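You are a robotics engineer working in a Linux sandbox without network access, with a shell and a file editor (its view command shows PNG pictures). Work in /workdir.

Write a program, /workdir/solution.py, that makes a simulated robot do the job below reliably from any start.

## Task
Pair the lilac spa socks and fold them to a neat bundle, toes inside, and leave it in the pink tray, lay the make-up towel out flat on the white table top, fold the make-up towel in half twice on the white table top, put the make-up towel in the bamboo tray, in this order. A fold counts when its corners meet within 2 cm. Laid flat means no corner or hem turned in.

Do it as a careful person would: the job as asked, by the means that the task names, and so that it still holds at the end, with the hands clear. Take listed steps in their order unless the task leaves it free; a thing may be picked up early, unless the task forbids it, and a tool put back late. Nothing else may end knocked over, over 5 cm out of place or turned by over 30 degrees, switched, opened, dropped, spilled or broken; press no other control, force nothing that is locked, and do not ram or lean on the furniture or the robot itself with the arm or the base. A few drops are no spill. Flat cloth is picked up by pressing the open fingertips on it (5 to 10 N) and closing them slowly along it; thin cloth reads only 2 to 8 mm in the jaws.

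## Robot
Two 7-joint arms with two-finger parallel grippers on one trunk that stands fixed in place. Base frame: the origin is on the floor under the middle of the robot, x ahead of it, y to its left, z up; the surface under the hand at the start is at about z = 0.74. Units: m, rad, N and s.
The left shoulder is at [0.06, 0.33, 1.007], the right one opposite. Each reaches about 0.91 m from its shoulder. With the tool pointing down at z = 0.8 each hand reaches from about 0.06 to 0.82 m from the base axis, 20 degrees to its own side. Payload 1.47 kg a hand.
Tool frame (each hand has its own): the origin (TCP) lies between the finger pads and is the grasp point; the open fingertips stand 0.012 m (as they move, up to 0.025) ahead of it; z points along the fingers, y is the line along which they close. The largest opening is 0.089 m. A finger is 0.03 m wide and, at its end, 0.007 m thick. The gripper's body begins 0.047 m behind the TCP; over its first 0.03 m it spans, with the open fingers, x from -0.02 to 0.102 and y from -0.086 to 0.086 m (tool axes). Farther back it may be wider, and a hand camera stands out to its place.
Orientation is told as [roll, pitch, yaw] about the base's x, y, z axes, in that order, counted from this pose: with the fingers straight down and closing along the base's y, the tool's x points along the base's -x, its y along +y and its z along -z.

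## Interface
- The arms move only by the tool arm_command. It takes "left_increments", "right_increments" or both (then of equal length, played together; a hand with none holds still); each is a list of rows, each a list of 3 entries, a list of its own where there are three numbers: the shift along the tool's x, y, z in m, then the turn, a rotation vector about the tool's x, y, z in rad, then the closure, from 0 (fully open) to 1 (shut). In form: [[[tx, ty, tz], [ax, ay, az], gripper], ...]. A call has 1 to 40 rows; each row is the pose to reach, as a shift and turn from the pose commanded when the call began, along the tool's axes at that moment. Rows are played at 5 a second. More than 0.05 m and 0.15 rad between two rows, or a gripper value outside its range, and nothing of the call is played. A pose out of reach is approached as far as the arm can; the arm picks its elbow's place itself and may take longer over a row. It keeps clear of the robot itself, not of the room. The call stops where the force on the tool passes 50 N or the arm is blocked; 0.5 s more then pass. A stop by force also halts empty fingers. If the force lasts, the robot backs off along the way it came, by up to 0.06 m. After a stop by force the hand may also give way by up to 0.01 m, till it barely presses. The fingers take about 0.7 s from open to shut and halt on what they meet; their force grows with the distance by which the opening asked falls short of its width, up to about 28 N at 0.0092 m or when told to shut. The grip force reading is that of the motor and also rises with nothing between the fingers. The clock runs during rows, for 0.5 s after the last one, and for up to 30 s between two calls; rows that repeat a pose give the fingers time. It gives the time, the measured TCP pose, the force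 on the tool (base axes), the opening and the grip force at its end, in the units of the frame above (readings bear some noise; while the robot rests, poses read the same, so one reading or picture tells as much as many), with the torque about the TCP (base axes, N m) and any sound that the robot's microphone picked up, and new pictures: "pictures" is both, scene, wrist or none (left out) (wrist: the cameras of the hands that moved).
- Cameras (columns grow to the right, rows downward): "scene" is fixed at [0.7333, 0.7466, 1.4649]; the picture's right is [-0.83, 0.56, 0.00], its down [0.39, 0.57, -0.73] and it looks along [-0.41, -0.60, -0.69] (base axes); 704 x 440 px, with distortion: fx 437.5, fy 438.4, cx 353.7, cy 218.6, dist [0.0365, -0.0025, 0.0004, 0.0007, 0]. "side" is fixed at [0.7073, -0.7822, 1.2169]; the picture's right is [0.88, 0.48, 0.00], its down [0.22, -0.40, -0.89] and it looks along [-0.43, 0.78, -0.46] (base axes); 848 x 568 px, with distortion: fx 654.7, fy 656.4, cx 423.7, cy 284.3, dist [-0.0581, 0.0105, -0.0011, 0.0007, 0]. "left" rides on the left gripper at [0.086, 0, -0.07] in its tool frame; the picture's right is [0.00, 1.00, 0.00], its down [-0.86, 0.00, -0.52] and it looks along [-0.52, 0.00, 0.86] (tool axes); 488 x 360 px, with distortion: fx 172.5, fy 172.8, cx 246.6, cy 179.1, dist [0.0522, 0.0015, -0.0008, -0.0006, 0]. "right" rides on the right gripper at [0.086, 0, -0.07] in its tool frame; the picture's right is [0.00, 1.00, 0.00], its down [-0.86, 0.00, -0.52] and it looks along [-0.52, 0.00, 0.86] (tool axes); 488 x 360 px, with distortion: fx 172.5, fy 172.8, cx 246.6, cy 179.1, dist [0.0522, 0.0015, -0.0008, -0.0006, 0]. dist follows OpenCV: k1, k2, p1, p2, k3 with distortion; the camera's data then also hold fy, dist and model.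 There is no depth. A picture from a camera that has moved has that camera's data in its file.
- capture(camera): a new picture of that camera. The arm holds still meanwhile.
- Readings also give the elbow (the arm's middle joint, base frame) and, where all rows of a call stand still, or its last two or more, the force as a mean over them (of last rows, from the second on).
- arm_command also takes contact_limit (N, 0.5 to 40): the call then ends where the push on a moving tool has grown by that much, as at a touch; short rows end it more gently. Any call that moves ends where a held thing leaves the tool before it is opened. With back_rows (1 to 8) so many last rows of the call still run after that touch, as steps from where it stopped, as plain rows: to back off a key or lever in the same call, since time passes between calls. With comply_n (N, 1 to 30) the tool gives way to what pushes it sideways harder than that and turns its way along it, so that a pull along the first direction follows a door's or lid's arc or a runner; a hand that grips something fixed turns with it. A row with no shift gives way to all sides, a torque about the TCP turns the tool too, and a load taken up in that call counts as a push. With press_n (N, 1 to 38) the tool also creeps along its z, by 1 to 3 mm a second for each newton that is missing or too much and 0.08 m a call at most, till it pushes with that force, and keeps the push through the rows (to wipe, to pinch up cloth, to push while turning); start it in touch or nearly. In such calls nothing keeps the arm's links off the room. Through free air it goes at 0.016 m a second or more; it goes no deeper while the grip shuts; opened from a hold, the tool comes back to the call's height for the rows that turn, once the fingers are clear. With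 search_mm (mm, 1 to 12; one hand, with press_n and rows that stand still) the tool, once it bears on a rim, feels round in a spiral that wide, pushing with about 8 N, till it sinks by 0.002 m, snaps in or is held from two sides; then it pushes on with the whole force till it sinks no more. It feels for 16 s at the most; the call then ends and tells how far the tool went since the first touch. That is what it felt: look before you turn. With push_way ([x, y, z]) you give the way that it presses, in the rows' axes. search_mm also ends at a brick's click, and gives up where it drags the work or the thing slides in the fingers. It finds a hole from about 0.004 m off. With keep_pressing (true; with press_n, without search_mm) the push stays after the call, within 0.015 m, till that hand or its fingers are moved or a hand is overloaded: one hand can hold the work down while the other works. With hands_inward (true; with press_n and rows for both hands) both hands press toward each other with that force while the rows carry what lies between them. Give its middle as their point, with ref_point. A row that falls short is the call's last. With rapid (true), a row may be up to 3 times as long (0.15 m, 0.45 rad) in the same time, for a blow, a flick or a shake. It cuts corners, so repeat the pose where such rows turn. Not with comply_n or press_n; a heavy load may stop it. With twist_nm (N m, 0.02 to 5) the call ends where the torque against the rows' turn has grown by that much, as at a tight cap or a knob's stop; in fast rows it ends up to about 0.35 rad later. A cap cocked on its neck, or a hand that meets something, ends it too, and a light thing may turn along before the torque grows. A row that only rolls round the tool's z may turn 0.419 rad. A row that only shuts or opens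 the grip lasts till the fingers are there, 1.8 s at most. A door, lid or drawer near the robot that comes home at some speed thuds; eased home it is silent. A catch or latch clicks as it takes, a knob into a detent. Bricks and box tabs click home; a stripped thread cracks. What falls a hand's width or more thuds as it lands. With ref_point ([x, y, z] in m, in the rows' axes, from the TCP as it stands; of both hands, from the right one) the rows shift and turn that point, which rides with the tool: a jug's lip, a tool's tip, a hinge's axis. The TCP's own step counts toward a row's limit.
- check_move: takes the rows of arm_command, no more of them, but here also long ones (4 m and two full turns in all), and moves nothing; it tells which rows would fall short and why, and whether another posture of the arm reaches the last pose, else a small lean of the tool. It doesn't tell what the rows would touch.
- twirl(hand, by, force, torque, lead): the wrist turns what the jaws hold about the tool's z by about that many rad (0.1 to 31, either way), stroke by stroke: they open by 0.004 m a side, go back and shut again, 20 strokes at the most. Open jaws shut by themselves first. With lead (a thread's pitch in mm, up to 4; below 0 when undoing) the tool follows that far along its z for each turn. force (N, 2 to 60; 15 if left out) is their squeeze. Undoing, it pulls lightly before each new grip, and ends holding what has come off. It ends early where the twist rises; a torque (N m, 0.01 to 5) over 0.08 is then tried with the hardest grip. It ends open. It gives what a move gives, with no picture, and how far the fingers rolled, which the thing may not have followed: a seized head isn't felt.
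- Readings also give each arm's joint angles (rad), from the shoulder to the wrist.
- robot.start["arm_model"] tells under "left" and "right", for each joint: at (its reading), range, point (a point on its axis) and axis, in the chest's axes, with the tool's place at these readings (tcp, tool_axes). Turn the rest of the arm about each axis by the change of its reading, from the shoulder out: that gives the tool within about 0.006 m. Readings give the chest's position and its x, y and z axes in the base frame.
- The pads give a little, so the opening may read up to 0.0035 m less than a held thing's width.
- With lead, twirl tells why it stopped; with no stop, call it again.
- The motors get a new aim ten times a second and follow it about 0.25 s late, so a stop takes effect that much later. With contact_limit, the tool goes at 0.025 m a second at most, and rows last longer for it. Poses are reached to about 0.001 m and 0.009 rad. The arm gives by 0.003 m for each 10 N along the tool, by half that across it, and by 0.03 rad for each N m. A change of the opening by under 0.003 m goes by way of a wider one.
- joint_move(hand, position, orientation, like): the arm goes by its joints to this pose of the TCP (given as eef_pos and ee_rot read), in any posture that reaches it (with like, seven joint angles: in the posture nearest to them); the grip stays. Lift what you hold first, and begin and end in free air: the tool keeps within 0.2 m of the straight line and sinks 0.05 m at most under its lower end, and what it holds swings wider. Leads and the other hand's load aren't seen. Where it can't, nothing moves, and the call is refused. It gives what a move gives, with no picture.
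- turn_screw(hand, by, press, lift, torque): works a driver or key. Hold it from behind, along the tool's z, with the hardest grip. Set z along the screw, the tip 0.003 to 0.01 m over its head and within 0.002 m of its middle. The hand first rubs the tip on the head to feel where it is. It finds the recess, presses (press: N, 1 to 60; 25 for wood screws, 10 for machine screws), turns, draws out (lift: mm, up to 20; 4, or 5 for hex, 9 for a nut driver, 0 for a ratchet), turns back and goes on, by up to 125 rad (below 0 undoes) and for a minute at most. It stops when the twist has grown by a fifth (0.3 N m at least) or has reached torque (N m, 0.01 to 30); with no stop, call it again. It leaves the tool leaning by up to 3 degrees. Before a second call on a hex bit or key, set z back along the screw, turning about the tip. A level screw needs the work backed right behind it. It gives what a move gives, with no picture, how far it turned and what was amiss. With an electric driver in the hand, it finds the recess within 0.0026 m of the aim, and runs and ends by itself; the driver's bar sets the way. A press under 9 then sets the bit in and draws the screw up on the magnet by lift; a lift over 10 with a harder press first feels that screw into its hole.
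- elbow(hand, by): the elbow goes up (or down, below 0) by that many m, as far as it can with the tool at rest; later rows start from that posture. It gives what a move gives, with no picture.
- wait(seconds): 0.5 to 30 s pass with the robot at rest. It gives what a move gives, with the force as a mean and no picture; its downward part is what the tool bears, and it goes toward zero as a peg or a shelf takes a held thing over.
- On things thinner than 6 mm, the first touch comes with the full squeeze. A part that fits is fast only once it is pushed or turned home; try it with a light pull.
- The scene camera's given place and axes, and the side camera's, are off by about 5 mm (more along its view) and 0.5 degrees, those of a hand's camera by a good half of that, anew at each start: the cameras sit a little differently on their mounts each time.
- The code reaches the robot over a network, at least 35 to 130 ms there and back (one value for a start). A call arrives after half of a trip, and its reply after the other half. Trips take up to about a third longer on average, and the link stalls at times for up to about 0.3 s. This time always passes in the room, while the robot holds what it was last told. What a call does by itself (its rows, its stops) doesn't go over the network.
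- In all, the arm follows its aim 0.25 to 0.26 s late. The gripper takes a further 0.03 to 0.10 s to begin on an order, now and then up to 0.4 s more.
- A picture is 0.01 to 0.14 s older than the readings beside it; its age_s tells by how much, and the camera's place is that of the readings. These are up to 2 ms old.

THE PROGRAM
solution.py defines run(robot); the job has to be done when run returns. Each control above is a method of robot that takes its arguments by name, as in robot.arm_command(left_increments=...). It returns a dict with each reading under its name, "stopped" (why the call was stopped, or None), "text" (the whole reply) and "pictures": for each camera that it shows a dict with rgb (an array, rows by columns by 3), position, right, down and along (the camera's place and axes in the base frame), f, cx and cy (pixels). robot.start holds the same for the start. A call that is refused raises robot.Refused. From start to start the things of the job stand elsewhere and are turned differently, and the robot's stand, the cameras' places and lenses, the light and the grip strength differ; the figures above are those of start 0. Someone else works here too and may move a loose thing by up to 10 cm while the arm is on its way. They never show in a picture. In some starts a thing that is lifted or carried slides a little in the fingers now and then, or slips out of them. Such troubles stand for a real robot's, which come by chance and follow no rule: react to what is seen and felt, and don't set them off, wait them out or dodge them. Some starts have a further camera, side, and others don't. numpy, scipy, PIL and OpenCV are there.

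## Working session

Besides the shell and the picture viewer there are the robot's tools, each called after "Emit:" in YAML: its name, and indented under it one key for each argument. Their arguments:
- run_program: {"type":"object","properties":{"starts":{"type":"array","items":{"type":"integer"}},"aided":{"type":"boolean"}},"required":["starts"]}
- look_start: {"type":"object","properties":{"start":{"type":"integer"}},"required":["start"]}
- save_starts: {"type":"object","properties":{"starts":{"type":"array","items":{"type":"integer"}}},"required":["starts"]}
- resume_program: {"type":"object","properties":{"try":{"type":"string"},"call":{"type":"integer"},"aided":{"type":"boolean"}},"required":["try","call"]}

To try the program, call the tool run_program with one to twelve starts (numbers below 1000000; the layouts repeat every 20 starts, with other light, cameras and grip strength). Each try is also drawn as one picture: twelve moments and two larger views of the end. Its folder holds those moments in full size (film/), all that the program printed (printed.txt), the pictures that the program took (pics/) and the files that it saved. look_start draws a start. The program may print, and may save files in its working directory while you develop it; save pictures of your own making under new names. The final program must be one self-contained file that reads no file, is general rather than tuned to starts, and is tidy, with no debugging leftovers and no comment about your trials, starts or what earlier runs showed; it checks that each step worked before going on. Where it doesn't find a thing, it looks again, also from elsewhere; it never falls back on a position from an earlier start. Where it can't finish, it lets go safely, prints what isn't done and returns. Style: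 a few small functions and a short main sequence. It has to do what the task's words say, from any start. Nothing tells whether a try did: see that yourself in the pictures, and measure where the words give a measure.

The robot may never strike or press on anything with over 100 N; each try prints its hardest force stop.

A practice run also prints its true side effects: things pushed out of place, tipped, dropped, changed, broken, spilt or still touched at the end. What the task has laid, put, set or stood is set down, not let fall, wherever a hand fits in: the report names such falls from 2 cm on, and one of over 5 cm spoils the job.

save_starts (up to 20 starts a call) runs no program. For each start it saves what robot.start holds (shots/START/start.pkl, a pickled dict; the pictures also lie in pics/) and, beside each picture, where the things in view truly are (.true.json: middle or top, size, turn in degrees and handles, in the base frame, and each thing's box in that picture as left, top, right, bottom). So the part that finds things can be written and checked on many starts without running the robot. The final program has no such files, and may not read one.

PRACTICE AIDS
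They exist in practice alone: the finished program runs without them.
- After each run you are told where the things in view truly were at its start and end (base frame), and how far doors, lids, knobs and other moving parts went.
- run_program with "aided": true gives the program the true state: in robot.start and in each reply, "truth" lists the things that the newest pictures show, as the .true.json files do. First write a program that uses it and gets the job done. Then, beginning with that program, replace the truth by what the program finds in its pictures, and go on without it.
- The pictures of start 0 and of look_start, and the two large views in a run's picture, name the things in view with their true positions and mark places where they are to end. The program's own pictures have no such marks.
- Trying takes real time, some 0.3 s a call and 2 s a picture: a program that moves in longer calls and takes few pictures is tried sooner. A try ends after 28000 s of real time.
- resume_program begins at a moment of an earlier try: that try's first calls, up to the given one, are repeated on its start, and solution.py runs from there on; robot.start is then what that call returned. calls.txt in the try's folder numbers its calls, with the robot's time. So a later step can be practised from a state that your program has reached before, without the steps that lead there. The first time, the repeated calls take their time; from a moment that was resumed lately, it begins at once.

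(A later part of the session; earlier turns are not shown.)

```bash
cd /workdir; ls; ls src dev; wc -l src/*; cat src/a_head.py src/b_geo.py src/c_see.py
```

```text
__pycache__
dev
old
pics
runs
shots
solution.py
src
start0
dev:
a.png
crop.py
dbg.py
e1.py
e2.py
e3.py
e4.py
e5.py
e6.py
e7.py
grips.py
kin.py
lg.py
lib0.py
looks.py
m0.png
m12.png
m18.png
m6.png
mk.sh
mont.py
pm.py
sel.py
t_ik.py
t_q6.py
t_reach.py
t_sock.py
t_sock2.py
tops.py
vis.py
xc.py

src:
a_head.py
b_geo.py
c_see.py
d_sock_see.py
e_arms.py
f_cloth.py
h_towel.py
   29 src/a_head.py
   54 src/b_geo.py
  204 src/c_see.py
   72 src/d_sock_see.py
  114 src/e_arms.py
  266 src/f_cloth.py
  146 src/h_towel.py
  885 total
"""Pairs, folds and stows the spa socks, then spreads, folds and stows the make-up towel."""
import itertools
import math

import cv2
import numpy as np
from scipy import ndimage, optimize, spatial
from scipy.spatial.transform import Rotation

HANDS = ("left", "right")
OTHER = {"left": "right", "right": "left"}
SIGN = {"left": 1, "right": -1}
SHOULDER = {"left": np.array([0.06, 0.33]), "right": np.array([0.06, -0.33])}
SHOULDER_Z = 1.007
DOWN = np.diag([-1.0, 1.0, -1.0])
X, Y = np.eye(2)
TABLE = 0.74
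OPEN = 0.089
FINGERTIP = 0.025

TOWEL = np.array([0.45, 0.29])
TRAYS = {"pink": (0.215, 0.195), "wood": (0.305, 0.225)}
TRAY_RIM, TRAY_FLOOR = 0.035, 0.006


class Mishap(Exception):
    """A step didn't go as planned, so the cloth has to be let go of and looked at afresh."""


# ---------------------------------------------------------------- geometry

def unit(v):
    return np.asarray(v, float) / max(np.linalg.norm(v), 1e-9)


def way(angle):
    return np.array([math.cos(angle), math.sin(angle)])


def heading(v):
    return math.atan2(v[1], v[0])


def across(v):
    """The vector turned a quarter turn to its left."""
    return np.array([-v[1], v[0]])


def turned(points, angle):
    return np.asarray(points) @ np.array([way(angle), across(way(angle))])


def wrap(angle):
    return (angle + math.pi) % math.tau - math.pi


def gap(a, b):
    return float(np.linalg.norm(np.asarray(a) - b))


def at(point, height):
    """The place that high above a table point."""
    return np.array([point[0], point[1], TABLE + height])


def hand_axes(yaw, lean=(0.0, 0.0)):
    """Tool axes with the fingers down at that yaw, then leant so that they point towards lean (rad)."""
    tip = Rotation.from_rotvec([lean[1], -lean[0], 0.0])
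    return (tip * Rotation.from_euler("z", yaw)).as_matrix() @ DOWN


def box(length, width):
    """Corners of a rectangle round the origin, with its length along x."""
    return np.array([(1, 1), (-1, 1), (-1, -1), (1, -1)]) * (length / 2, width / 2)


def rim_points(polygon, step=0.002):
    """Evenly spaced points round a polygon."""
    closed = np.vstack([polygon, polygon[:1]])
    run = np.r_[0, np.cumsum(np.linalg.norm(np.diff(closed, axis=0), axis=1))]
    return np.column_stack([np.interp(np.arange(0, run[-1], step), run, column) for column in closed.T])


# ---------------------------------------------------------------- seeing

CELL = 0.002
ORIGIN = np.array([0.10, -0.80])
GRID = ORIGIN + CELL * np.dstack(np.mgrid[:470, :850])
# Hue (degrees), its tolerance and the least strength, in log(R/G) and log(B/G) against the white table.
COLOURS = {"sock": (66, 24, 0.14), "towel": (173, 15, 0.2), "pink": (6, 22, 0.12), "wood": (-62, 25, 0.18),
           "any": (0, 181, 0.16)}


def project(pic, points):
    """Pixel columns and rows of base-frame points; far outside the picture for what is behind it."""
    v = points - pic["position"]
    depth = np.maximum(v @ pic["along"], 1e-3)
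    x, y = v @ pic["right"] / depth, v @ pic["down"] / depth
    k1, k2, p1, p2, k3 = pic.get("dist", np.zeros(5))
    r2 = np.minimum(x * x + y * y, 4.0)
    gain = 1 + r2 * (k1 + r2 * (k2 + r2 * k3))
    u = pic["f"] * (x * gain + 2 * p1 * x * y + p2 * (r2 + 2 * x * x)) + pic["cx"]
    w = pic.get("fy", pic["f"]) * (y * gain + p1 * (r2 + 2 * y * y) + 2 * p2 * x * y) + pic["cy"]
    return np.float32(np.where(r2 < 4.0, u, -99)), np.float32(w)


def gripper_pixels(rgb):
    """What the hand's own body and black fingers hide in its camera's picture."""
    rgb = cv2.GaussianBlur(rgb, (0, 0), 1.2).astype(int)
    rows = rgb.shape[0]
    black = (rgb.max(2) < 70) & (np.ptp(rgb, axis=2) < 8 + 0.15 * rgb.max(2))
    black[:int(0.52 * rows)] = False
    black[int(0.885 * rows):] = True
    labels, _ = ndimage.label(ndimage.binary_opening(black, iterations=2))
    return ndimage.binary_dilation(labels == labels[-4, rgb.shape[1] // 2], iterations=4)


class View:
    """A hand camera's picture, read off at a two-dimensional array of places."""

    def __init__(self, pic, places):
        rgb = cv2.GaussianBlur(pic["rgb"].astype("f4"), (0, 0), 0.6)
        clear = ~gripper_pixels(pic["rgb"])
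        chroma = np.log((rgb[..., [0, 2]] + 4) / (rgb[..., [1]] + 4))
        white = clear & (rgb.min(2) > 60) & (rgb.max(2) < 250) & (np.abs(chroma - [0.06, -0.06]).max(2) < 0.14)
        chroma -= np.median(chroma[white], 0) if white.sum() > 200 else [0.06, -0.06]
        layers = np.dstack([chroma, rgb.mean(2), clear]).astype("f4")
        red, blue, self.light, clear = cv2.split(cv2.remap(layers, *project(pic, places), cv2.INTER_LINEAR))
        self.seen = clear > 0.99
        self.hue, self.strength = np.degrees(np.arctan2(blue, red)), np.hypot(red, blue)

    def shows(self, colour):
        hue, tolerance, strength = COLOURS[colour]
        return self.seen & (np.abs((self.hue - hue + 180) % 360 - 180) < tolerance) & (self.strength > strength)


class Table:
    """Pictures laid onto level planes over the table, as maps of square cells."""

    def __init__(self, pics, heights=(0.004,)):
        self.views = [View(pic, np.dstack([GRID, np.full(GRID.shape[:2], TABLE + height)]))
                      for pic in pics for height in heights]
        self.seen = np.any([view.seen for view in self.views], 0)

    def mask(self, colour):
        """Where all views that show the place agree on that colour."""
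        agreed = np.all([view.shows(colour) | ~view.seen for view in self.views], 0)
        return ndimage.binary_opening(agreed & self.seen, np.ones((2, 2)))

    def cloth(self, colour):
        """The parts of the table that cloth of this colour covers."""
        parts = blobs(self.mask(colour) & (GRID[..., 0] < 0.9), 0.002)
        return ndimage.binary_fill_holes(np.any(parts, 0)) if parts else np.zeros_like(self.seen)

    def taken(self, but):
        """Where the table isn't bare, apart from the cloth that is about to be moved."""
        dark = np.any([view.seen & (view.light < 0.45 * np.median(view.light[view.seen])) for view in self.views], 0)
        things = ndimage.binary_opening(self.mask("any") | dark, iterations=3)
        return things & ~ndimage.binary_dilation(but, iterations=12) | ~self.seen


def cells(points):
    """Map rows and columns of table points."""
    return (np.asarray(points)[..., :2] - ORIGIN) / CELL


def sample(image, points):
    """Values of a map at table points."""
    return ndimage.map_coordinates(image.astype("f4"), cells(np.atleast_2d(points)).T, order=1, mode="nearest")


def paint(*polygons):
    """A map that is true inside the polygons."""
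    image = np.zeros(GRID.shape[:2], np.uint8)
    for polygon in polygons:
        cv2.fillPoly(image, [np.round(cells(polygon)[:, ::-1] * 16).astype(np.int32)], 1, shift=4)
    return image > 0


def area(mask):
    return mask.sum() * CELL ** 2


def blobs(mask, least):
    """Connected parts of a map with at least that area, the largest first."""
    count, labels, stats, _ = cv2.connectedComponentsWithStats(mask.astype(np.uint8))
    order = 1 + np.argsort(-stats[1:count, cv2.CC_STAT_AREA])
    return [labels == i for i in order if stats[i, cv2.CC_STAT_AREA] * CELL ** 2 >= least]


def outline(mask):
    """Evenly spaced table points round the largest part of a map."""
    contours, _ = cv2.findContours(mask.astype(np.uint8), cv2.RETR_EXTERNAL, cv2.CHAIN_APPROX_NONE)
    points = ORIGIN + CELL * max(contours, key=cv2.contourArea)[:, 0, ::-1]
    return rim_points(ndimage.gaussian_filter1d(points, 1.0, axis=0, mode="wrap"), CELL)


def covering(values, polygon, coarse):
    """For every coarse-th cell, the mean of a map under the polygon when its origin is laid there."""
    small = cv2.blur(values.astype("f4"), (coarse, coarse))[::coarse, ::coarse]
    corners = polygon[:, ::-1] / (coarse * CELL)
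    half = int(np.abs(corners).max()) + 2
    stamp = np.zeros((2 * half + 1, 2 * half + 1), "f4")
    cv2.fillPoly(stamp, [np.round((corners + half) * 16).astype(np.int32)], 1, shift=4)
    return cv2.filter2D(small, -1, stamp / stamp.sum(), borderType=cv2.BORDER_REPLICATE)


def free_spot(taken, polygon, wanted):
    """The table point near the wanted one at which the polygon keeps best clear of things."""
    points = GRID[::3, ::3]
    cost = covering(cv2.GaussianBlur(taken.astype("f4"), (0, 0), 8), polygon, 3)
    cost += (((points - wanted) * [1.5, 0.5]) ** 2).sum(2)
    return points[np.unravel_index(cost.argmin(), cost.shape)]


class Corner:
    """A corner of an outline: its point, the way into the cloth, its angle and how much of its point is missing."""

    def __init__(self, rim, index):
        sides = [rim.take(index + way_round * np.arange(6, 22), 0, mode="wrap") for way_round in (1, -1)]
        starts = [side.mean(0) for side in sides]
        ways = [unit(side[8:].mean(0) - side[:8].mean(0)) for side in sides]
        steps = np.linalg.lstsq(np.column_stack([ways[0], -ways[1]]), starts[1] - starts[0], rcond=None)[0]
        self.point, self.inward = rim[index], unit(ways[0] + ways[1])
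        self.angle = math.degrees(math.acos(np.clip(ways[0] @ ways[1], -1, 1)))
        self.missing = np.linalg.norm(rim - starts[0] - steps[0] * ways[0], axis=1).min()
        self.flaw = abs(self.angle - 90) / 15 + self.missing / 0.008


def corners(mask):
    """The corners that stand out of the largest part of a map."""
    rim = outline(mask)
    before, after = np.roll(rim, 15, 0) - rim, np.roll(rim, -15, 0) - rim
    cosine = (before * after).sum(1) / np.linalg.norm(before, axis=1) / np.linalg.norm(after, axis=1)
    peaks = np.nonzero((cosine == ndimage.maximum_filter1d(cosine, 25, mode="wrap")) & (cosine > -0.7))[0]
    found = [Corner(rim, index) for index in peaks]
    return [corner for corner in found if sample(mask, corner.point + 0.012 * corner.inward)[0] > 0.5]


class Patch:
    """The smallest rectangle round the largest part of a map; its long axis points to the given side."""

    def __init__(self, mask, side=Y):
        centre, size, degrees = cv2.minAreaRect(outline(mask).astype("f4"))
        self.centre, self.length, self.width = np.array(centre), max(size), min(size)
        self.axis = way(math.radians(degrees + 90 * (size[1] > size[0])))
        self.axis *= 1 if self.axis @ side >= 0 else -1
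        self.filled = area(mask) / (self.length * self.width)


def edge_of(mask, middle, outward, width=0.03):
    """Where the cloth ends on a strip that runs outward from a point within it."""
    offsets = GRID[mask] - middle
    along = (offsets @ outward)[np.abs(offsets @ across(outward)) < width / 2]
    if not len(along):
        raise Mishap("the cloth isn't where it was expected")
    return middle + (along.max() + CELL / 2) * outward


def find_tray(pic, colour):
    """Middle and long axis of the tray of that colour in a picture, or None."""
    table = Table([pic], (TRAY_RIM - 0.003, 0.012))
    mask = table.mask(colour)
    hidden = np.any([view.shows("sock") | view.shows("towel") | ~view.seen for view in table.views], 0)
    hidden = ndimage.binary_dilation(hidden, iterations=3)
    in_line = (mask & ~hidden).sum(0) * CELL > 0.42
    if in_line.any():
        hidden[:, max(in_line.argmax() - 8, 0):] = True     # the wooden table next door
    evidence = np.where(hidden, 0.0, 2.0 * mask - 1)
    length, width = TRAYS[colour]

    def best_at(angle, coarse):
        inside, around = (covering(evidence, turned(box(length + rim, width + rim), angle), coarse)
                          * (length + rim) * (width + rim) for rim in (0, 0.04))
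        score = (2 * inside - around) / (length * width)
        index = np.unravel_index(score.argmax(), score.shape)
        return score[index], angle, GRID[::coarse, ::coarse][index]

    def best_of(angles, coarse):
        return max((best_at(angle, coarse) for angle in angles), key=lambda fit: fit[0])

    rough = best_of(np.radians(np.arange(0, 180, 6)), 4)[1]
    score, angle, centre = best_of(rough + np.radians(np.arange(-4.5, 5, 1.5)), 2)
    dbg("TRAY", colour, round(float(score), 2), centre.round(3), round(math.degrees(angle)))
    return (centre, way(angle)) if score > 0.5 else None
```

```bash
cd /workdir; cat src/d_sock_see.py src/e_arms.py
```

```text
# A sock lying flat: the origin is at the ankle, the leg runs along x and the foot bends towards +y.
SOCK = np.array([(202, -38), (150, -41), (75, -43), (10, -40), (-10, -35), (-24, -28), (-42, -11), (-62, 14),
                 (-132, 123), (-124, 172), (-107, 183), (-61, 169), (4, 72), (18, 59), (52, 45), (140, 43),
                 (203, 38)]) / 1000
LEG, FOOT, KNEE = 0.203, 0.212, math.radians(123.6)


class Sock:
    """A flat sock: its ankle, the headings of its leg and foot, and the side to which the foot bends."""

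    def __init__(self, pose, side):
        self.pose, self.side = np.array(pose, float), side
        self.ankle, self.leg, self.foot = self.pose[:2], way(pose[2]), way(pose[3])
        self.cuff, self.toe = self.ankle + LEG * self.leg, self.ankle + FOOT * self.foot
        shape = SOCK * [1, side]
        in_foot = np.clip(0.5 + SOCK @ unit(way(KNEE) - way(0)) / 0.08, 0, 1)[:, None]
        self.shape = (self.ankle + (1 - in_foot) * turned(shape, pose[2])
                      + in_foot * turned(shape, pose[3] - side * KNEE))

    def point(self, from_end, end):
        """The point of the middle line that far from the "cuff" or the "toe"."""
        return self.cuff - from_end * self.leg if end == "cuff" else self.toe - from_end * self.foot


def sock_guesses(mask):
    """Poses in which a sock's shape lies within the mask."""
    low = np.array([rows.min(), columns.min()])
    coarse = cv2.resize(mask[low[0]:rows.max() + 3, low[1]:columns.max() + 3].astype("f4"), None, fx=1 / 3, fy=1 / 3,
                        interpolation=cv2.INTER_AREA)
    coarse = np.pad(coarse, 4)
    guesses = []
    for side, angle in itertools.product((1, -1), np.radians(np.arange(0, 360, 4))):
        stamp = np.zeros((81, 81), "f4")
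        corners = turned(SOCK * [1, side], angle)[:, ::-1] / (3 * CELL) + 40
        cv2.fillPoly(stamp, [np.round(corners * 16).astype(np.int32)], 1, shift=4)
        score = cv2.filter2D(coarse, -1, stamp / stamp.sum(), borderType=cv2.BORDER_CONSTANT)
        for peak in np.argwhere((score == ndimage.maximum_filter(score, 7)) & (score > 0.6)):
            ankle = ORIGIN + CELL * (low + 3 * (peak - 4) + 1)
            guesses.append((score[tuple(peak)], Sock([*ankle, angle, angle + side * KNEE], side)))
    return [sock for _, sock in sorted(guesses, key=lambda guess: -guess[0])[:60]]


def fit_socks(mask, seen, count):
    """The one or two socks that best explain the mask, and how well they do (0 to 1)."""
    guesses = sock_guesses(mask) if mask.any() else []
    if len(guesses) < count:
        return [], 0.0
    thin = np.s_[::2, ::2]
    shapes = [np.packbits((paint(sock.shape) & seen)[thin]) for sock in guesses]
    target = np.packbits(mask[thin])
    best = min(itertools.combinations(range(len(guesses)), count),
               key=lambda pick: np.bitwise_count((shapes[pick[0]] | shapes[pick[-1]]) ^ target).sum())
    sides = [guesses[i].side for i in best]
    edge = GRID[mask & ~ndimage.binary_erosion(mask | ~seen)]

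    def socks_at(x):
        return [Sock(pose, side) for pose, side in zip(x.reshape(-1, 4), sides)]

    def misfit(x):
        rims = np.vstack([rim_points(sock.shape, 0.001) for sock in socks_at(x)])
        return spatial.cKDTree(rims).query(edge)[0]

    first = np.concatenate([guesses[i].pose for i in best])
    scale = np.tile([0.01, 0.01, 0.07, 0.07], count)
    step = optimize.least_squares(lambda d: misfit(first + scale * (d - 10)), np.full(len(first), 10.0),
                                  loss="cauchy", f_scale=0.003, diff_step=0.01, max_nfev=25).x
    socks = socks_at(first + scale * (step - 10))
    union = paint(*(sock.shape for sock in socks)) & seen
    return socks, (union & mask).sum() / (union | mask).sum()
# ---------------------------------------------------------------- moving

class Pose:
    """Where a hand is to be: the place of its shut fingertips, its yaw (counted on without wrapping), its lean and
    its opening. None keeps what it has."""

    def __init__(self, place=None, yaw=None, lean=None, opening=None):
        self.parts = place, yaw, lean, opening

    def after(self, before):
        """This pose as one vector, filled in from the one before."""
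        kept = before[:3], before[3], before[4:6], before[6]
        return np.hstack([old if new is None else new for old, new in zip(kept, self.parts)])


def in_reach(hand, state):
    """The state with a lean that keeps the wrist bent near the shoulder and the arm long enough far from it."""
    state = state.copy()
    out, lean = unit(state[:2] - SHOULDER[hand]), state[4:6]
    most = (0.1 + 2.5 * (state[2] - TABLE) + 1.5 * max(gap(state[:2], SHOULDER[hand]) - 0.45, 0)
            + 0.6 * abs(lean @ across(out)))
    lean -= max(lean @ out - most, 0) * out
    while lean @ out < 1.1:
        along = hand_axes(0.0, lean)[:, 2]
        wrist = state[:3] - 0.275 * along - 0.076 * unit([*out, 0] - (out @ along[:2]) * along)
        if gap(wrist, [*SHOULDER[hand], SHOULDER_Z]) < 0.637:
            break
        lean += 0.02 * out
    return state


def middle_yaw(hand, point):
    """The yaw at which the wrist is in the middle of its range over a point."""
    return heading(point[:2] - SHOULDER[hand]) + SIGN[hand] * math.pi


class Arms:
    """The robot's controls in base-frame terms."""

    def __init__(self, robot):
        self.robot, self.reply = robot, robot.start
        self.opening = {hand: self.width(hand) * (self.width(hand) > 0.02) for hand in HANDS}
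        self.yaw = {hand: middle_yaw(hand, self.place(hand)) + SIGN[hand] * self.joints(hand)[6] for hand in HANDS}

    def axes(self, hand):
        return Rotation.from_euler("xyz", self.reply[hand + "_ee_rot"]).as_matrix() @ DOWN

    def place(self, hand):
        return self.reply[hand + "_eef_pos"] + FINGERTIP * self.axes(hand)[:, 2]

    def joints(self, hand):
        return self.reply[hand + "_joint angles"]

    def width(self, hand):
        return self.reply[hand + "_width"]

    def holds(self, hand):
        return self.opening[hand] < 0.002 and self.width(hand) > 0.001

    def state(self, hand):
        axes = self.axes(hand)
        lean = unit(axes[:2, 2]) * math.acos(np.clip(-axes[2, 2], -1, 1))
        level = hand_axes(0.0, -lean) @ DOWN @ axes
        self.yaw[hand] += wrap(heading(-level[:2, 0]) - self.yaw[hand])
        return np.hstack([self.place(hand), self.yaw[hand], lean, self.opening[hand]])

    def row(self, hand, state):
        now, then = self.axes(hand), hand_axes(state[3], state[4:6])
        shift = state[:3] - FINGERTIP * then[:, 2] - self.reply[hand + "_eef_pos"]
        return [(now.T @ shift).tolist(), Rotation.from_matrix(now.T @ then).as_rotvec().tolist(),
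                float(np.clip(1 - state[6] / OPEN, 0, 1))]

    def tracks(self, paths, speed):
        """Row by row states along the hands' paths, which are passed in step."""
        tracks = {hand: [self.state(hand)] for hand in paths}
        for poses in zip(*paths.values()):
            ends = {hand: (tracks[hand][-1], in_reach(hand, pose.after(tracks[hand][-1])))
                    for hand, pose in zip(paths, poses)}
            count = max(max(gap(a[:3], b[:3]) / (speed / 5), (abs(b[3] - a[3]) + gap(a[4:6], b[4:6])) / 0.135, 1)
                        for a, b in ends.values())
            for hand, (a, b) in ends.items():
                tracks[hand] += list(np.linspace(a, b, math.ceil(count) + 1)[1:])
        return {hand: np.array(track[1:]) for hand, track in tracks.items()}

    def move(self, paths, speed=0.21, **options):
        """Follows a list of poses for each hand named, to their end or to the touch that was asked for."""
        tracks = self.tracks(paths, speed)
        while len(next(iter(tracks.values()))):
            count = min(40, *(1 + np.sum(np.cumsum(np.abs(np.diff(track[:, 3:6], axis=0)).sum(1)) < 2.7)
                              for track in tracks.values()))
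            self.reply = self.robot.arm_command(**options, **{
                hand + "_increments": [self.row(hand, state) for state in track[:count]]
                for hand, track in tracks.items()})
            stop = self.reply["stopped"] or ("out of reach" if "out of reach" in self.reply["text"] else "")
            if "as was asked" in stop:
                return
            if stop:
                self.opening = {hand: self.width(hand) * (self.width(hand) > 0.02) for hand in HANDS}
                raise Mishap(stop)
            for hand, track in tracks.items():
                self.yaw[hand], self.opening[hand] = track[count - 1, [3, 6]]
            tracks = {hand: track[count:] for hand, track in tracks.items()}

    def unwind(self, hand):
        """Brings an arm whose wrist has flipped over back to its usual posture."""
        if self.joints(hand)[5] < 0 or abs(self.joints(hand)[4]) > 2.4:
            self.reply = self.robot.joint_move(hand=hand, position=at((0.4, 0.3 * SIGN[hand]), 0.36).tolist(),
                                               orientation=[0, 0, math.pi], like=[0, -0.2, 0, 2, 0, 1.4, 0])
            self.yaw[hand] = SIGN[hand] * math.pi

    def picture(self, camera):
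        return self.robot.capture(camera=camera)["pictures"][camera]
```

```bash
cd /workdir; cat src/f_cloth.py
```

```text
# ---------------------------------------------------------------- handling cloth

def survey(arms, y=-0.03):
    """Looks at the table from above with both hands."""
    for hand in HANDS:
        arms.unwind(hand)
    arms.move({hand: [Pose(at((0.43, y + 0.17 * SIGN[hand]), 0.415), SIGN[hand] * math.pi, 0.3 * X, OPEN)]
               for hand in HANDS})
    return Table([arms.picture(hand) for hand in HANDS])


def find_cloth(arms, colour):
    """The table and the cloth of that colour on it, looked for from up to three places."""
    for y in (-0.03, 0.22, -0.28):
        table = survey(arms, y)
        mask = table.cloth(colour)
        if mask.any():
            return table, mask
    raise Mishap(f"no {colour} is to be seen")


def parked(hand):
    return Pose(at((0.36, 0.46 * SIGN[hand]), 0.32), SIGN[hand] * math.pi, (0, 0), OPEN)


class Nip:
    """A pinch at the edge of cloth: one fingertip holds it down at some depth, the other sweeps the edge up to it."""

    def __init__(self, hand, edge, inward, depth=0.034, thick=0.002, turn=0.0, goal=None):
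        self.hand, self.inward, self.depth, self.thick = hand, inward, depth, thick
        self.point, self.opening = edge + depth * inward, depth + 0.012
        middles = middle_yaw(hand, edge), middle_yaw(hand, edge if goal is None else goal) - turn
        yaws = heading(inward) + math.pi * np.arange(-3.5, 4)
        self.yaw = min(yaws, key=lambda yaw: max(abs(yaw - middle) for middle in middles))

    def pose(self, inner, opening):
        """The pose with the inner fingertip at that place and the outer one lower by the cloth's thickness."""
        lean = min(self.thick / (opening + 0.007), 1.8 * self.thick / self.opening, 0.6)
        along = hand_axes(0.0, lean * self.inward)[:, 2]
        closing = np.r_[math.cos(lean) * self.inward, math.sin(lean)]
        place = inner - opening / 2 * closing + 0.013 * (opening / OPEN) ** 2.5 * along
        return Pose(place, self.yaw, lean * self.inward, opening)

    def above(self, height):
        return self.pose(at(self.point, self.thick + height), self.opening)

    def closing(self, pressed):
        """The poses that shut the fingers, from the place at which they press on the cloth."""
        inner = at(self.point, 0) + pressed - self.pose(at(self.point, 0), self.opening).parts[0]
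        return [self.pose(inner, opening) for opening in [*np.linspace(self.opening, 0, 8)[1:], 0]]


def press(arms, hands, force=6):
    """Sinks the open fingertips until they bear on what lies under them."""
    for _ in range(6):
        arms.move({hand: [Pose()] * 4 for hand in hands}, press_n=force)
        if all(arms.reply[hand + "_force"][2] > 0.6 * force for hand in hands):
            return
    raise Mishap("the fingers found nothing to press on")


def lift_check(arms, hands):
    arms.move({hand: [Pose(arms.place(hand) + [0, 0, 0.012]), Pose()] for hand in hands})
    if not all(arms.holds(hand) for hand in hands):
        raise Mishap("the fingers caught no cloth")


def check_unmoved(arms, nips, colour, mask):
    """Compares what the hovering hands see with the map that the pinches were planned on."""
    for nip in nips:
        close = Table([arms.picture(nip.hand)], (0.003 + nip.thick / 2,))
        near = close.seen & (np.linalg.norm(GRID - nip.point, axis=2) < 0.1)
        differs = ndimage.binary_erosion((close.cloth(colour) ^ mask) & near, iterations=3 + int(nip.thick / 0.005))
        dbg("UNMOVED", nip.hand, differs.sum())
        if differs.sum() > 25:
            raise Mishap(f"the {colour} has been moved")


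def take(arms, nips, colour, mask):
    """Pinches up the cloth with one hand or both; a hand that is idle gets out of the way."""
    hands = [nip.hand for nip in nips]
    arms.move({**{hand: [parked(hand)] for hand in HANDS if not arms.holds(hand)},
               **{nip.hand: [nip.above(0.11)] for nip in nips}})
    check_unmoved(arms, nips, colour, mask)
    arms.move({nip.hand: [nip.above(0.008 + 0.6 * nip.thick), Pose()] for nip in nips}, 0.15)
    press(arms, hands)
    arms.move({nip.hand: nip.closing(arms.place(nip.hand)) for nip in nips}, press_n=6)
    lift_check(arms, hands)
    shots(arms, hands)


def let_go(arms, away):
    """Opens the hands named and draws each off along its vector and upward."""
    arms.move({hand: [Pose(opening=max(arms.opening[hand], arms.width(hand) + 0.026)), Pose(),
                      Pose(arms.place(hand) + [*shift, 0.03]), Pose(arms.place(hand) + [*shift, 0.12])]
               for hand, shift in away.items()}, 0.13)


def put_down(arms):
    """After a mishap: draws the empty hands back, then sets down on the table whatever is still held."""
    for hand in sorted(HANDS, key=arms.holds):
        place = arms.place(hand)
        try:
            if arms.holds(hand) and place[2] > TABLE + 0.05:
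                spot = np.clip(place[:2], (0.42, -0.15), (0.6, 0.08))
                arms.move({hand: [Pose([*spot, place[2]])]})
                arms.move({hand: [Pose(at(spot, 0.07), middle_yaw(hand, spot), (0, 0))]})
                arms.move({hand: [Pose(at(spot, 0.015))]}, contact_limit=3)
            let_go(arms, {hand: 0.02 * SIGN[hand] * Y})
            arms.unwind(hand)
            arms.move({hand: [Pose(arms.place(hand) + [0, 0, 0.06]), parked(hand)]})
        except (Mishap, arms.robot.Refused):
            continue


def fold(arms, nips, creases, goals, colour, mask, under):
    """Turns pinched edges over their crease points and lays them at their goals, on cloth that thick."""
    take(arms, nips, colour, mask)
    paths, ways = {}, {}
    for nip, crease, goal in zip(nips, creases, goals):
        reach, onward = gap(nip.point, crease), unit(goal - crease)
        end, yaw = goal - nip.depth * onward, nip.yaw + wrap(heading(onward) - heading(nip.inward))
        ways[nip.hand] = 0.03 * onward
        paths[nip.hand] = [Pose(at(nip.point + 0.24 * reach * nip.inward, 0.54 * reach)),
                           Pose(at(crease, 0.95 * reach + under / 2), (nip.yaw + yaw) / 2, (0, 0)),
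                           Pose(at(end - 0.4 * reach * onward, under + 0.6 * reach), yaw, -0.3 * onward),
                           Pose(at(end - 0.06 * reach * onward, under + 0.2 * reach), yaw, -0.45 * onward),
                           Pose(at(end, under + nip.thick + 0.004))]
    arms.move({hand: path[:3] for hand, path in paths.items()}, 0.12)
    shots(arms, paths)
    arms.move({hand: path[3:] for hand, path in paths.items()}, 0.1)
    shots(arms, paths)
    let_go(arms, ways)


def drape(arms, ends, trailing, hang, under=0.0):
    """Lays cloth that hangs so far from the hands, by drawing it to their end points while it trails behind."""
    arms.move({hand: [Pose(at(end + (hang + 0.08) * trailing, hang + 0.06), None, 0.3 * trailing), Pose(), Pose()]
               for hand, end in ends.items()}, 0.17)
    arms.move({hand: [Pose(at(end + (hang - 0.03) * trailing, hang - 0.03)),
                      Pose(at(end + 0.03 * trailing, under + 0.025), None, 0.2 * trailing),
                      Pose(at(end, under + 0.01))] for hand, end in ends.items()}, 0.14)
    shots(arms, [])


def stretch(arms, y, most):
    """Draws the hands apart until the cloth between them is taut; gives their places for a little slack."""
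    arms.move({hand: [Pose([*arms.place(hand)[:1], y + SIGN[hand] * most / 2, arms.place(hand)[2]])]
               for hand in HANDS}, 0.03, contact_limit=1.8)
    half = gap(arms.place("left"), arms.place("right")) / 2 - 0.006
    dbg("SPAN", 2 * half + 0.012)
    return {hand: SIGN[hand] * half * Y for hand in HANDS}


# ---------------------------------------------------------------- finding the ends of crumpled cloth in the air

HANG = np.array([0.46, -0.03])
HANG_HEIGHT = 0.71


def hanging(hand):
    return Pose(at(HANG, HANG_HEIGHT), middle_yaw(hand, HANG), 1.3 * unit(HANG - SHOULDER[hand]))


def passing(hand, length):
    """A pose halfway up, near enough to the other hand's for cloth of that length."""
    return Pose(at(HANG + min(0.13, 0.4 * length) * SIGN[hand] * Y, 0.41), SIGN[hand] * 3.2,
                0.9 * unit(HANG - SHOULDER[hand]))


def watching(hand, x=0.0, height=0.41):
    """A pose beside the hanging cloth, with the camera below the fingers and looking level."""
    return Pose(at(HANG + (x, 0.2 * SIGN[hand]), height), SIGN[hand] * 1.5 * math.pi, -1.1 * SIGN[hand] * Y, OPEN)


def lowest_tip(pics, colour, depth):
    """The lowest place of the hanging cloth: the bottom of the space that has its colour in all pictures."""
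    space = at(HANG, 0) + np.moveaxis(np.mgrid[-0.17:0.15:0.004, -depth:depth:0.004, 0.06:0.68:0.004], 0, -1)
    hull = np.all([View(pic, space.reshape(-1, *space.shape[2:])).shows(colour) for pic in pics], 0)
    labels, count = ndimage.label(hull.reshape(space.shape[:3]))
    points = space[labels == 1 + np.bincount(labels.ravel())[1:].argmax()] if count else space[:0, 0, 0]
    if len(points) < 60:
        raise Mishap(f"no {colour} hangs from the hand")
    bottom = points[:, 2].min()
    return np.r_[points[points[:, 2] < bottom + 0.02, :2].mean(0), bottom]


def catch_tip(arms, hand, colour):
    """Grips the lowest tip of what hangs from the other hand; gives the length that hangs."""
    forward = np.array([0, -SIGN[hand], 0])
    for _ in range(3):
        arms.move({hand: [watching(hand)]})
        height = lowest_tip([arms.picture(hand)], colour, 0.004)[2] - TABLE
        pics = []
        for x in (-0.13, 0.09):
            arms.move({hand: [watching(hand, x, height + 0.05), Pose(), Pose()]})
            pics.append(arms.picture(hand))
        tip = lowest_tip(pics, colour, 0.15)
        dbg("TIP", tip.round(3), round(TABLE + HANG_HEIGHT - tip[2], 3))
        aim = tip + [0, 0, 0.009] + 0.028 * forward
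        arms.move({hand: [Pose(aim - 0.1 * forward, None, 1.25 * forward[:2])]})
        arms.move({hand: [Pose(aim), Pose(), Pose(opening=0)]}, 0.12)
        if arms.holds(hand):
            return TABLE + HANG_HEIGHT - tip[2]
        arms.move({hand: [Pose(opening=OPEN), Pose(aim - 0.12 * forward)]})
    raise Mishap(f"the hanging {colour} wasn't caught")


def pick_up_heap(arms, mask, taken, in_middle):
    """Hangs crumpled cloth from one hand, gripped near its rim or in its middle; gives that hand."""
    clear = ndimage.distance_transform_edt(~taken) * CELL
    tips = [tip for tip in corners(mask) if sample(clear, tip.point)[0] > 0.05 and tip.point[0] > 0.29]
    if in_middle or not tips:
        depth = ndimage.distance_transform_edt(mask) * (GRID[..., 0] > 0.27)
        spot, inward = GRID[np.unravel_index(depth.argmax(), depth.shape)], across(Patch(mask).axis)
    else:
        tip = min(tips, key=lambda tip: tip.angle)
        spot, inward = tip.point + 0.03 * tip.inward, tip.inward
    hand = "left" if spot[1] > 0 else "right"
    yaw = Nip(hand, spot, inward).yaw
    arms.move({hand: [Pose(at(spot, 0.2), yaw, (0, 0), 0.06), Pose(at(spot, 0.06))],
               OTHER[hand]: [parked(OTHER[hand]), Pose()]})
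    arms.move({hand: [Pose(at(spot, 0.008))]}, contact_limit=5)
    press(arms, [hand])
    arms.move({hand: [Pose(opening=opening) for opening in (0.045, 0.03, 0.015, 0)]}, press_n=6)
    lift_check(arms, [hand])
    arms.move({hand: [Pose(at(spot + 0.2 * (HANG - spot), 0.3)), hanging(hand)],
               OTHER[hand]: [Pose(), watching(OTHER[hand])]})
    return hand


def hold_by_ends(arms, upper, colour, full_length, y):
    """Passes hanging cloth from hand to hand by its lowest tip until the hands hold its two farthest ends."""
    length = catch_tip(arms, OTHER[upper], colour)
    for _ in range(3):
        arms.move({hand: [passing(hand, length)] for hand in HANDS})
        arms.move({upper: [Pose(opening=OPEN), Pose(at(HANG + 0.23 * SIGN[upper] * Y, 0.41))]})
        arms.move({OTHER[upper]: [hanging(OTHER[upper])], upper: [watching(upper)]})
        length, upper = catch_tip(arms, upper, colour), OTHER[upper]
        if length > full_length - 0.035:
            break
    lower = OTHER[upper]
    arms.move({upper: [passing(upper, length)], lower: [Pose(at(HANG + 0.14 * SIGN[lower] * Y, 0.33))]})
    arms.move({hand: [Pose(at((0.5, y + SIGN[hand] * (length / 2 - 0.035)), 0.38), SIGN[hand] * 1.5 * math.pi,
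                           -0.3 * SIGN[hand] * Y)] for hand in HANDS})
    return stretch(arms, y, length + 0.06)


def locate_tray(arms, colour):
    """Middle and long axis of a tray, looked for with the left hand from up to three places."""
    for spot in ((0.48, 0.36), (0.52, 0.5), (0.45, 0.2)):
        arms.move({"left": [Pose(at(spot, 0.4), math.pi / 2, (0.15, 0), OPEN)], "right": [parked("right")]})
        tray = find_tray(arms.picture("left"), colour)
        if tray:
            return tray
    raise Mishap(f"the {colour} tray isn't to be seen")


def follow_tray(arms, colour, tray):
    """The tray as the left hand sees it on arriving, in case that it has been moved meanwhile."""
    seen = find_tray(arms.picture("left"), colour)
    if seen is None or gap(seen[0], tray[0]) < 0.015:
        return tray
    return seen[0], turned(seen[1], math.pi * (seen[1] @ tray[1] < 0))
```

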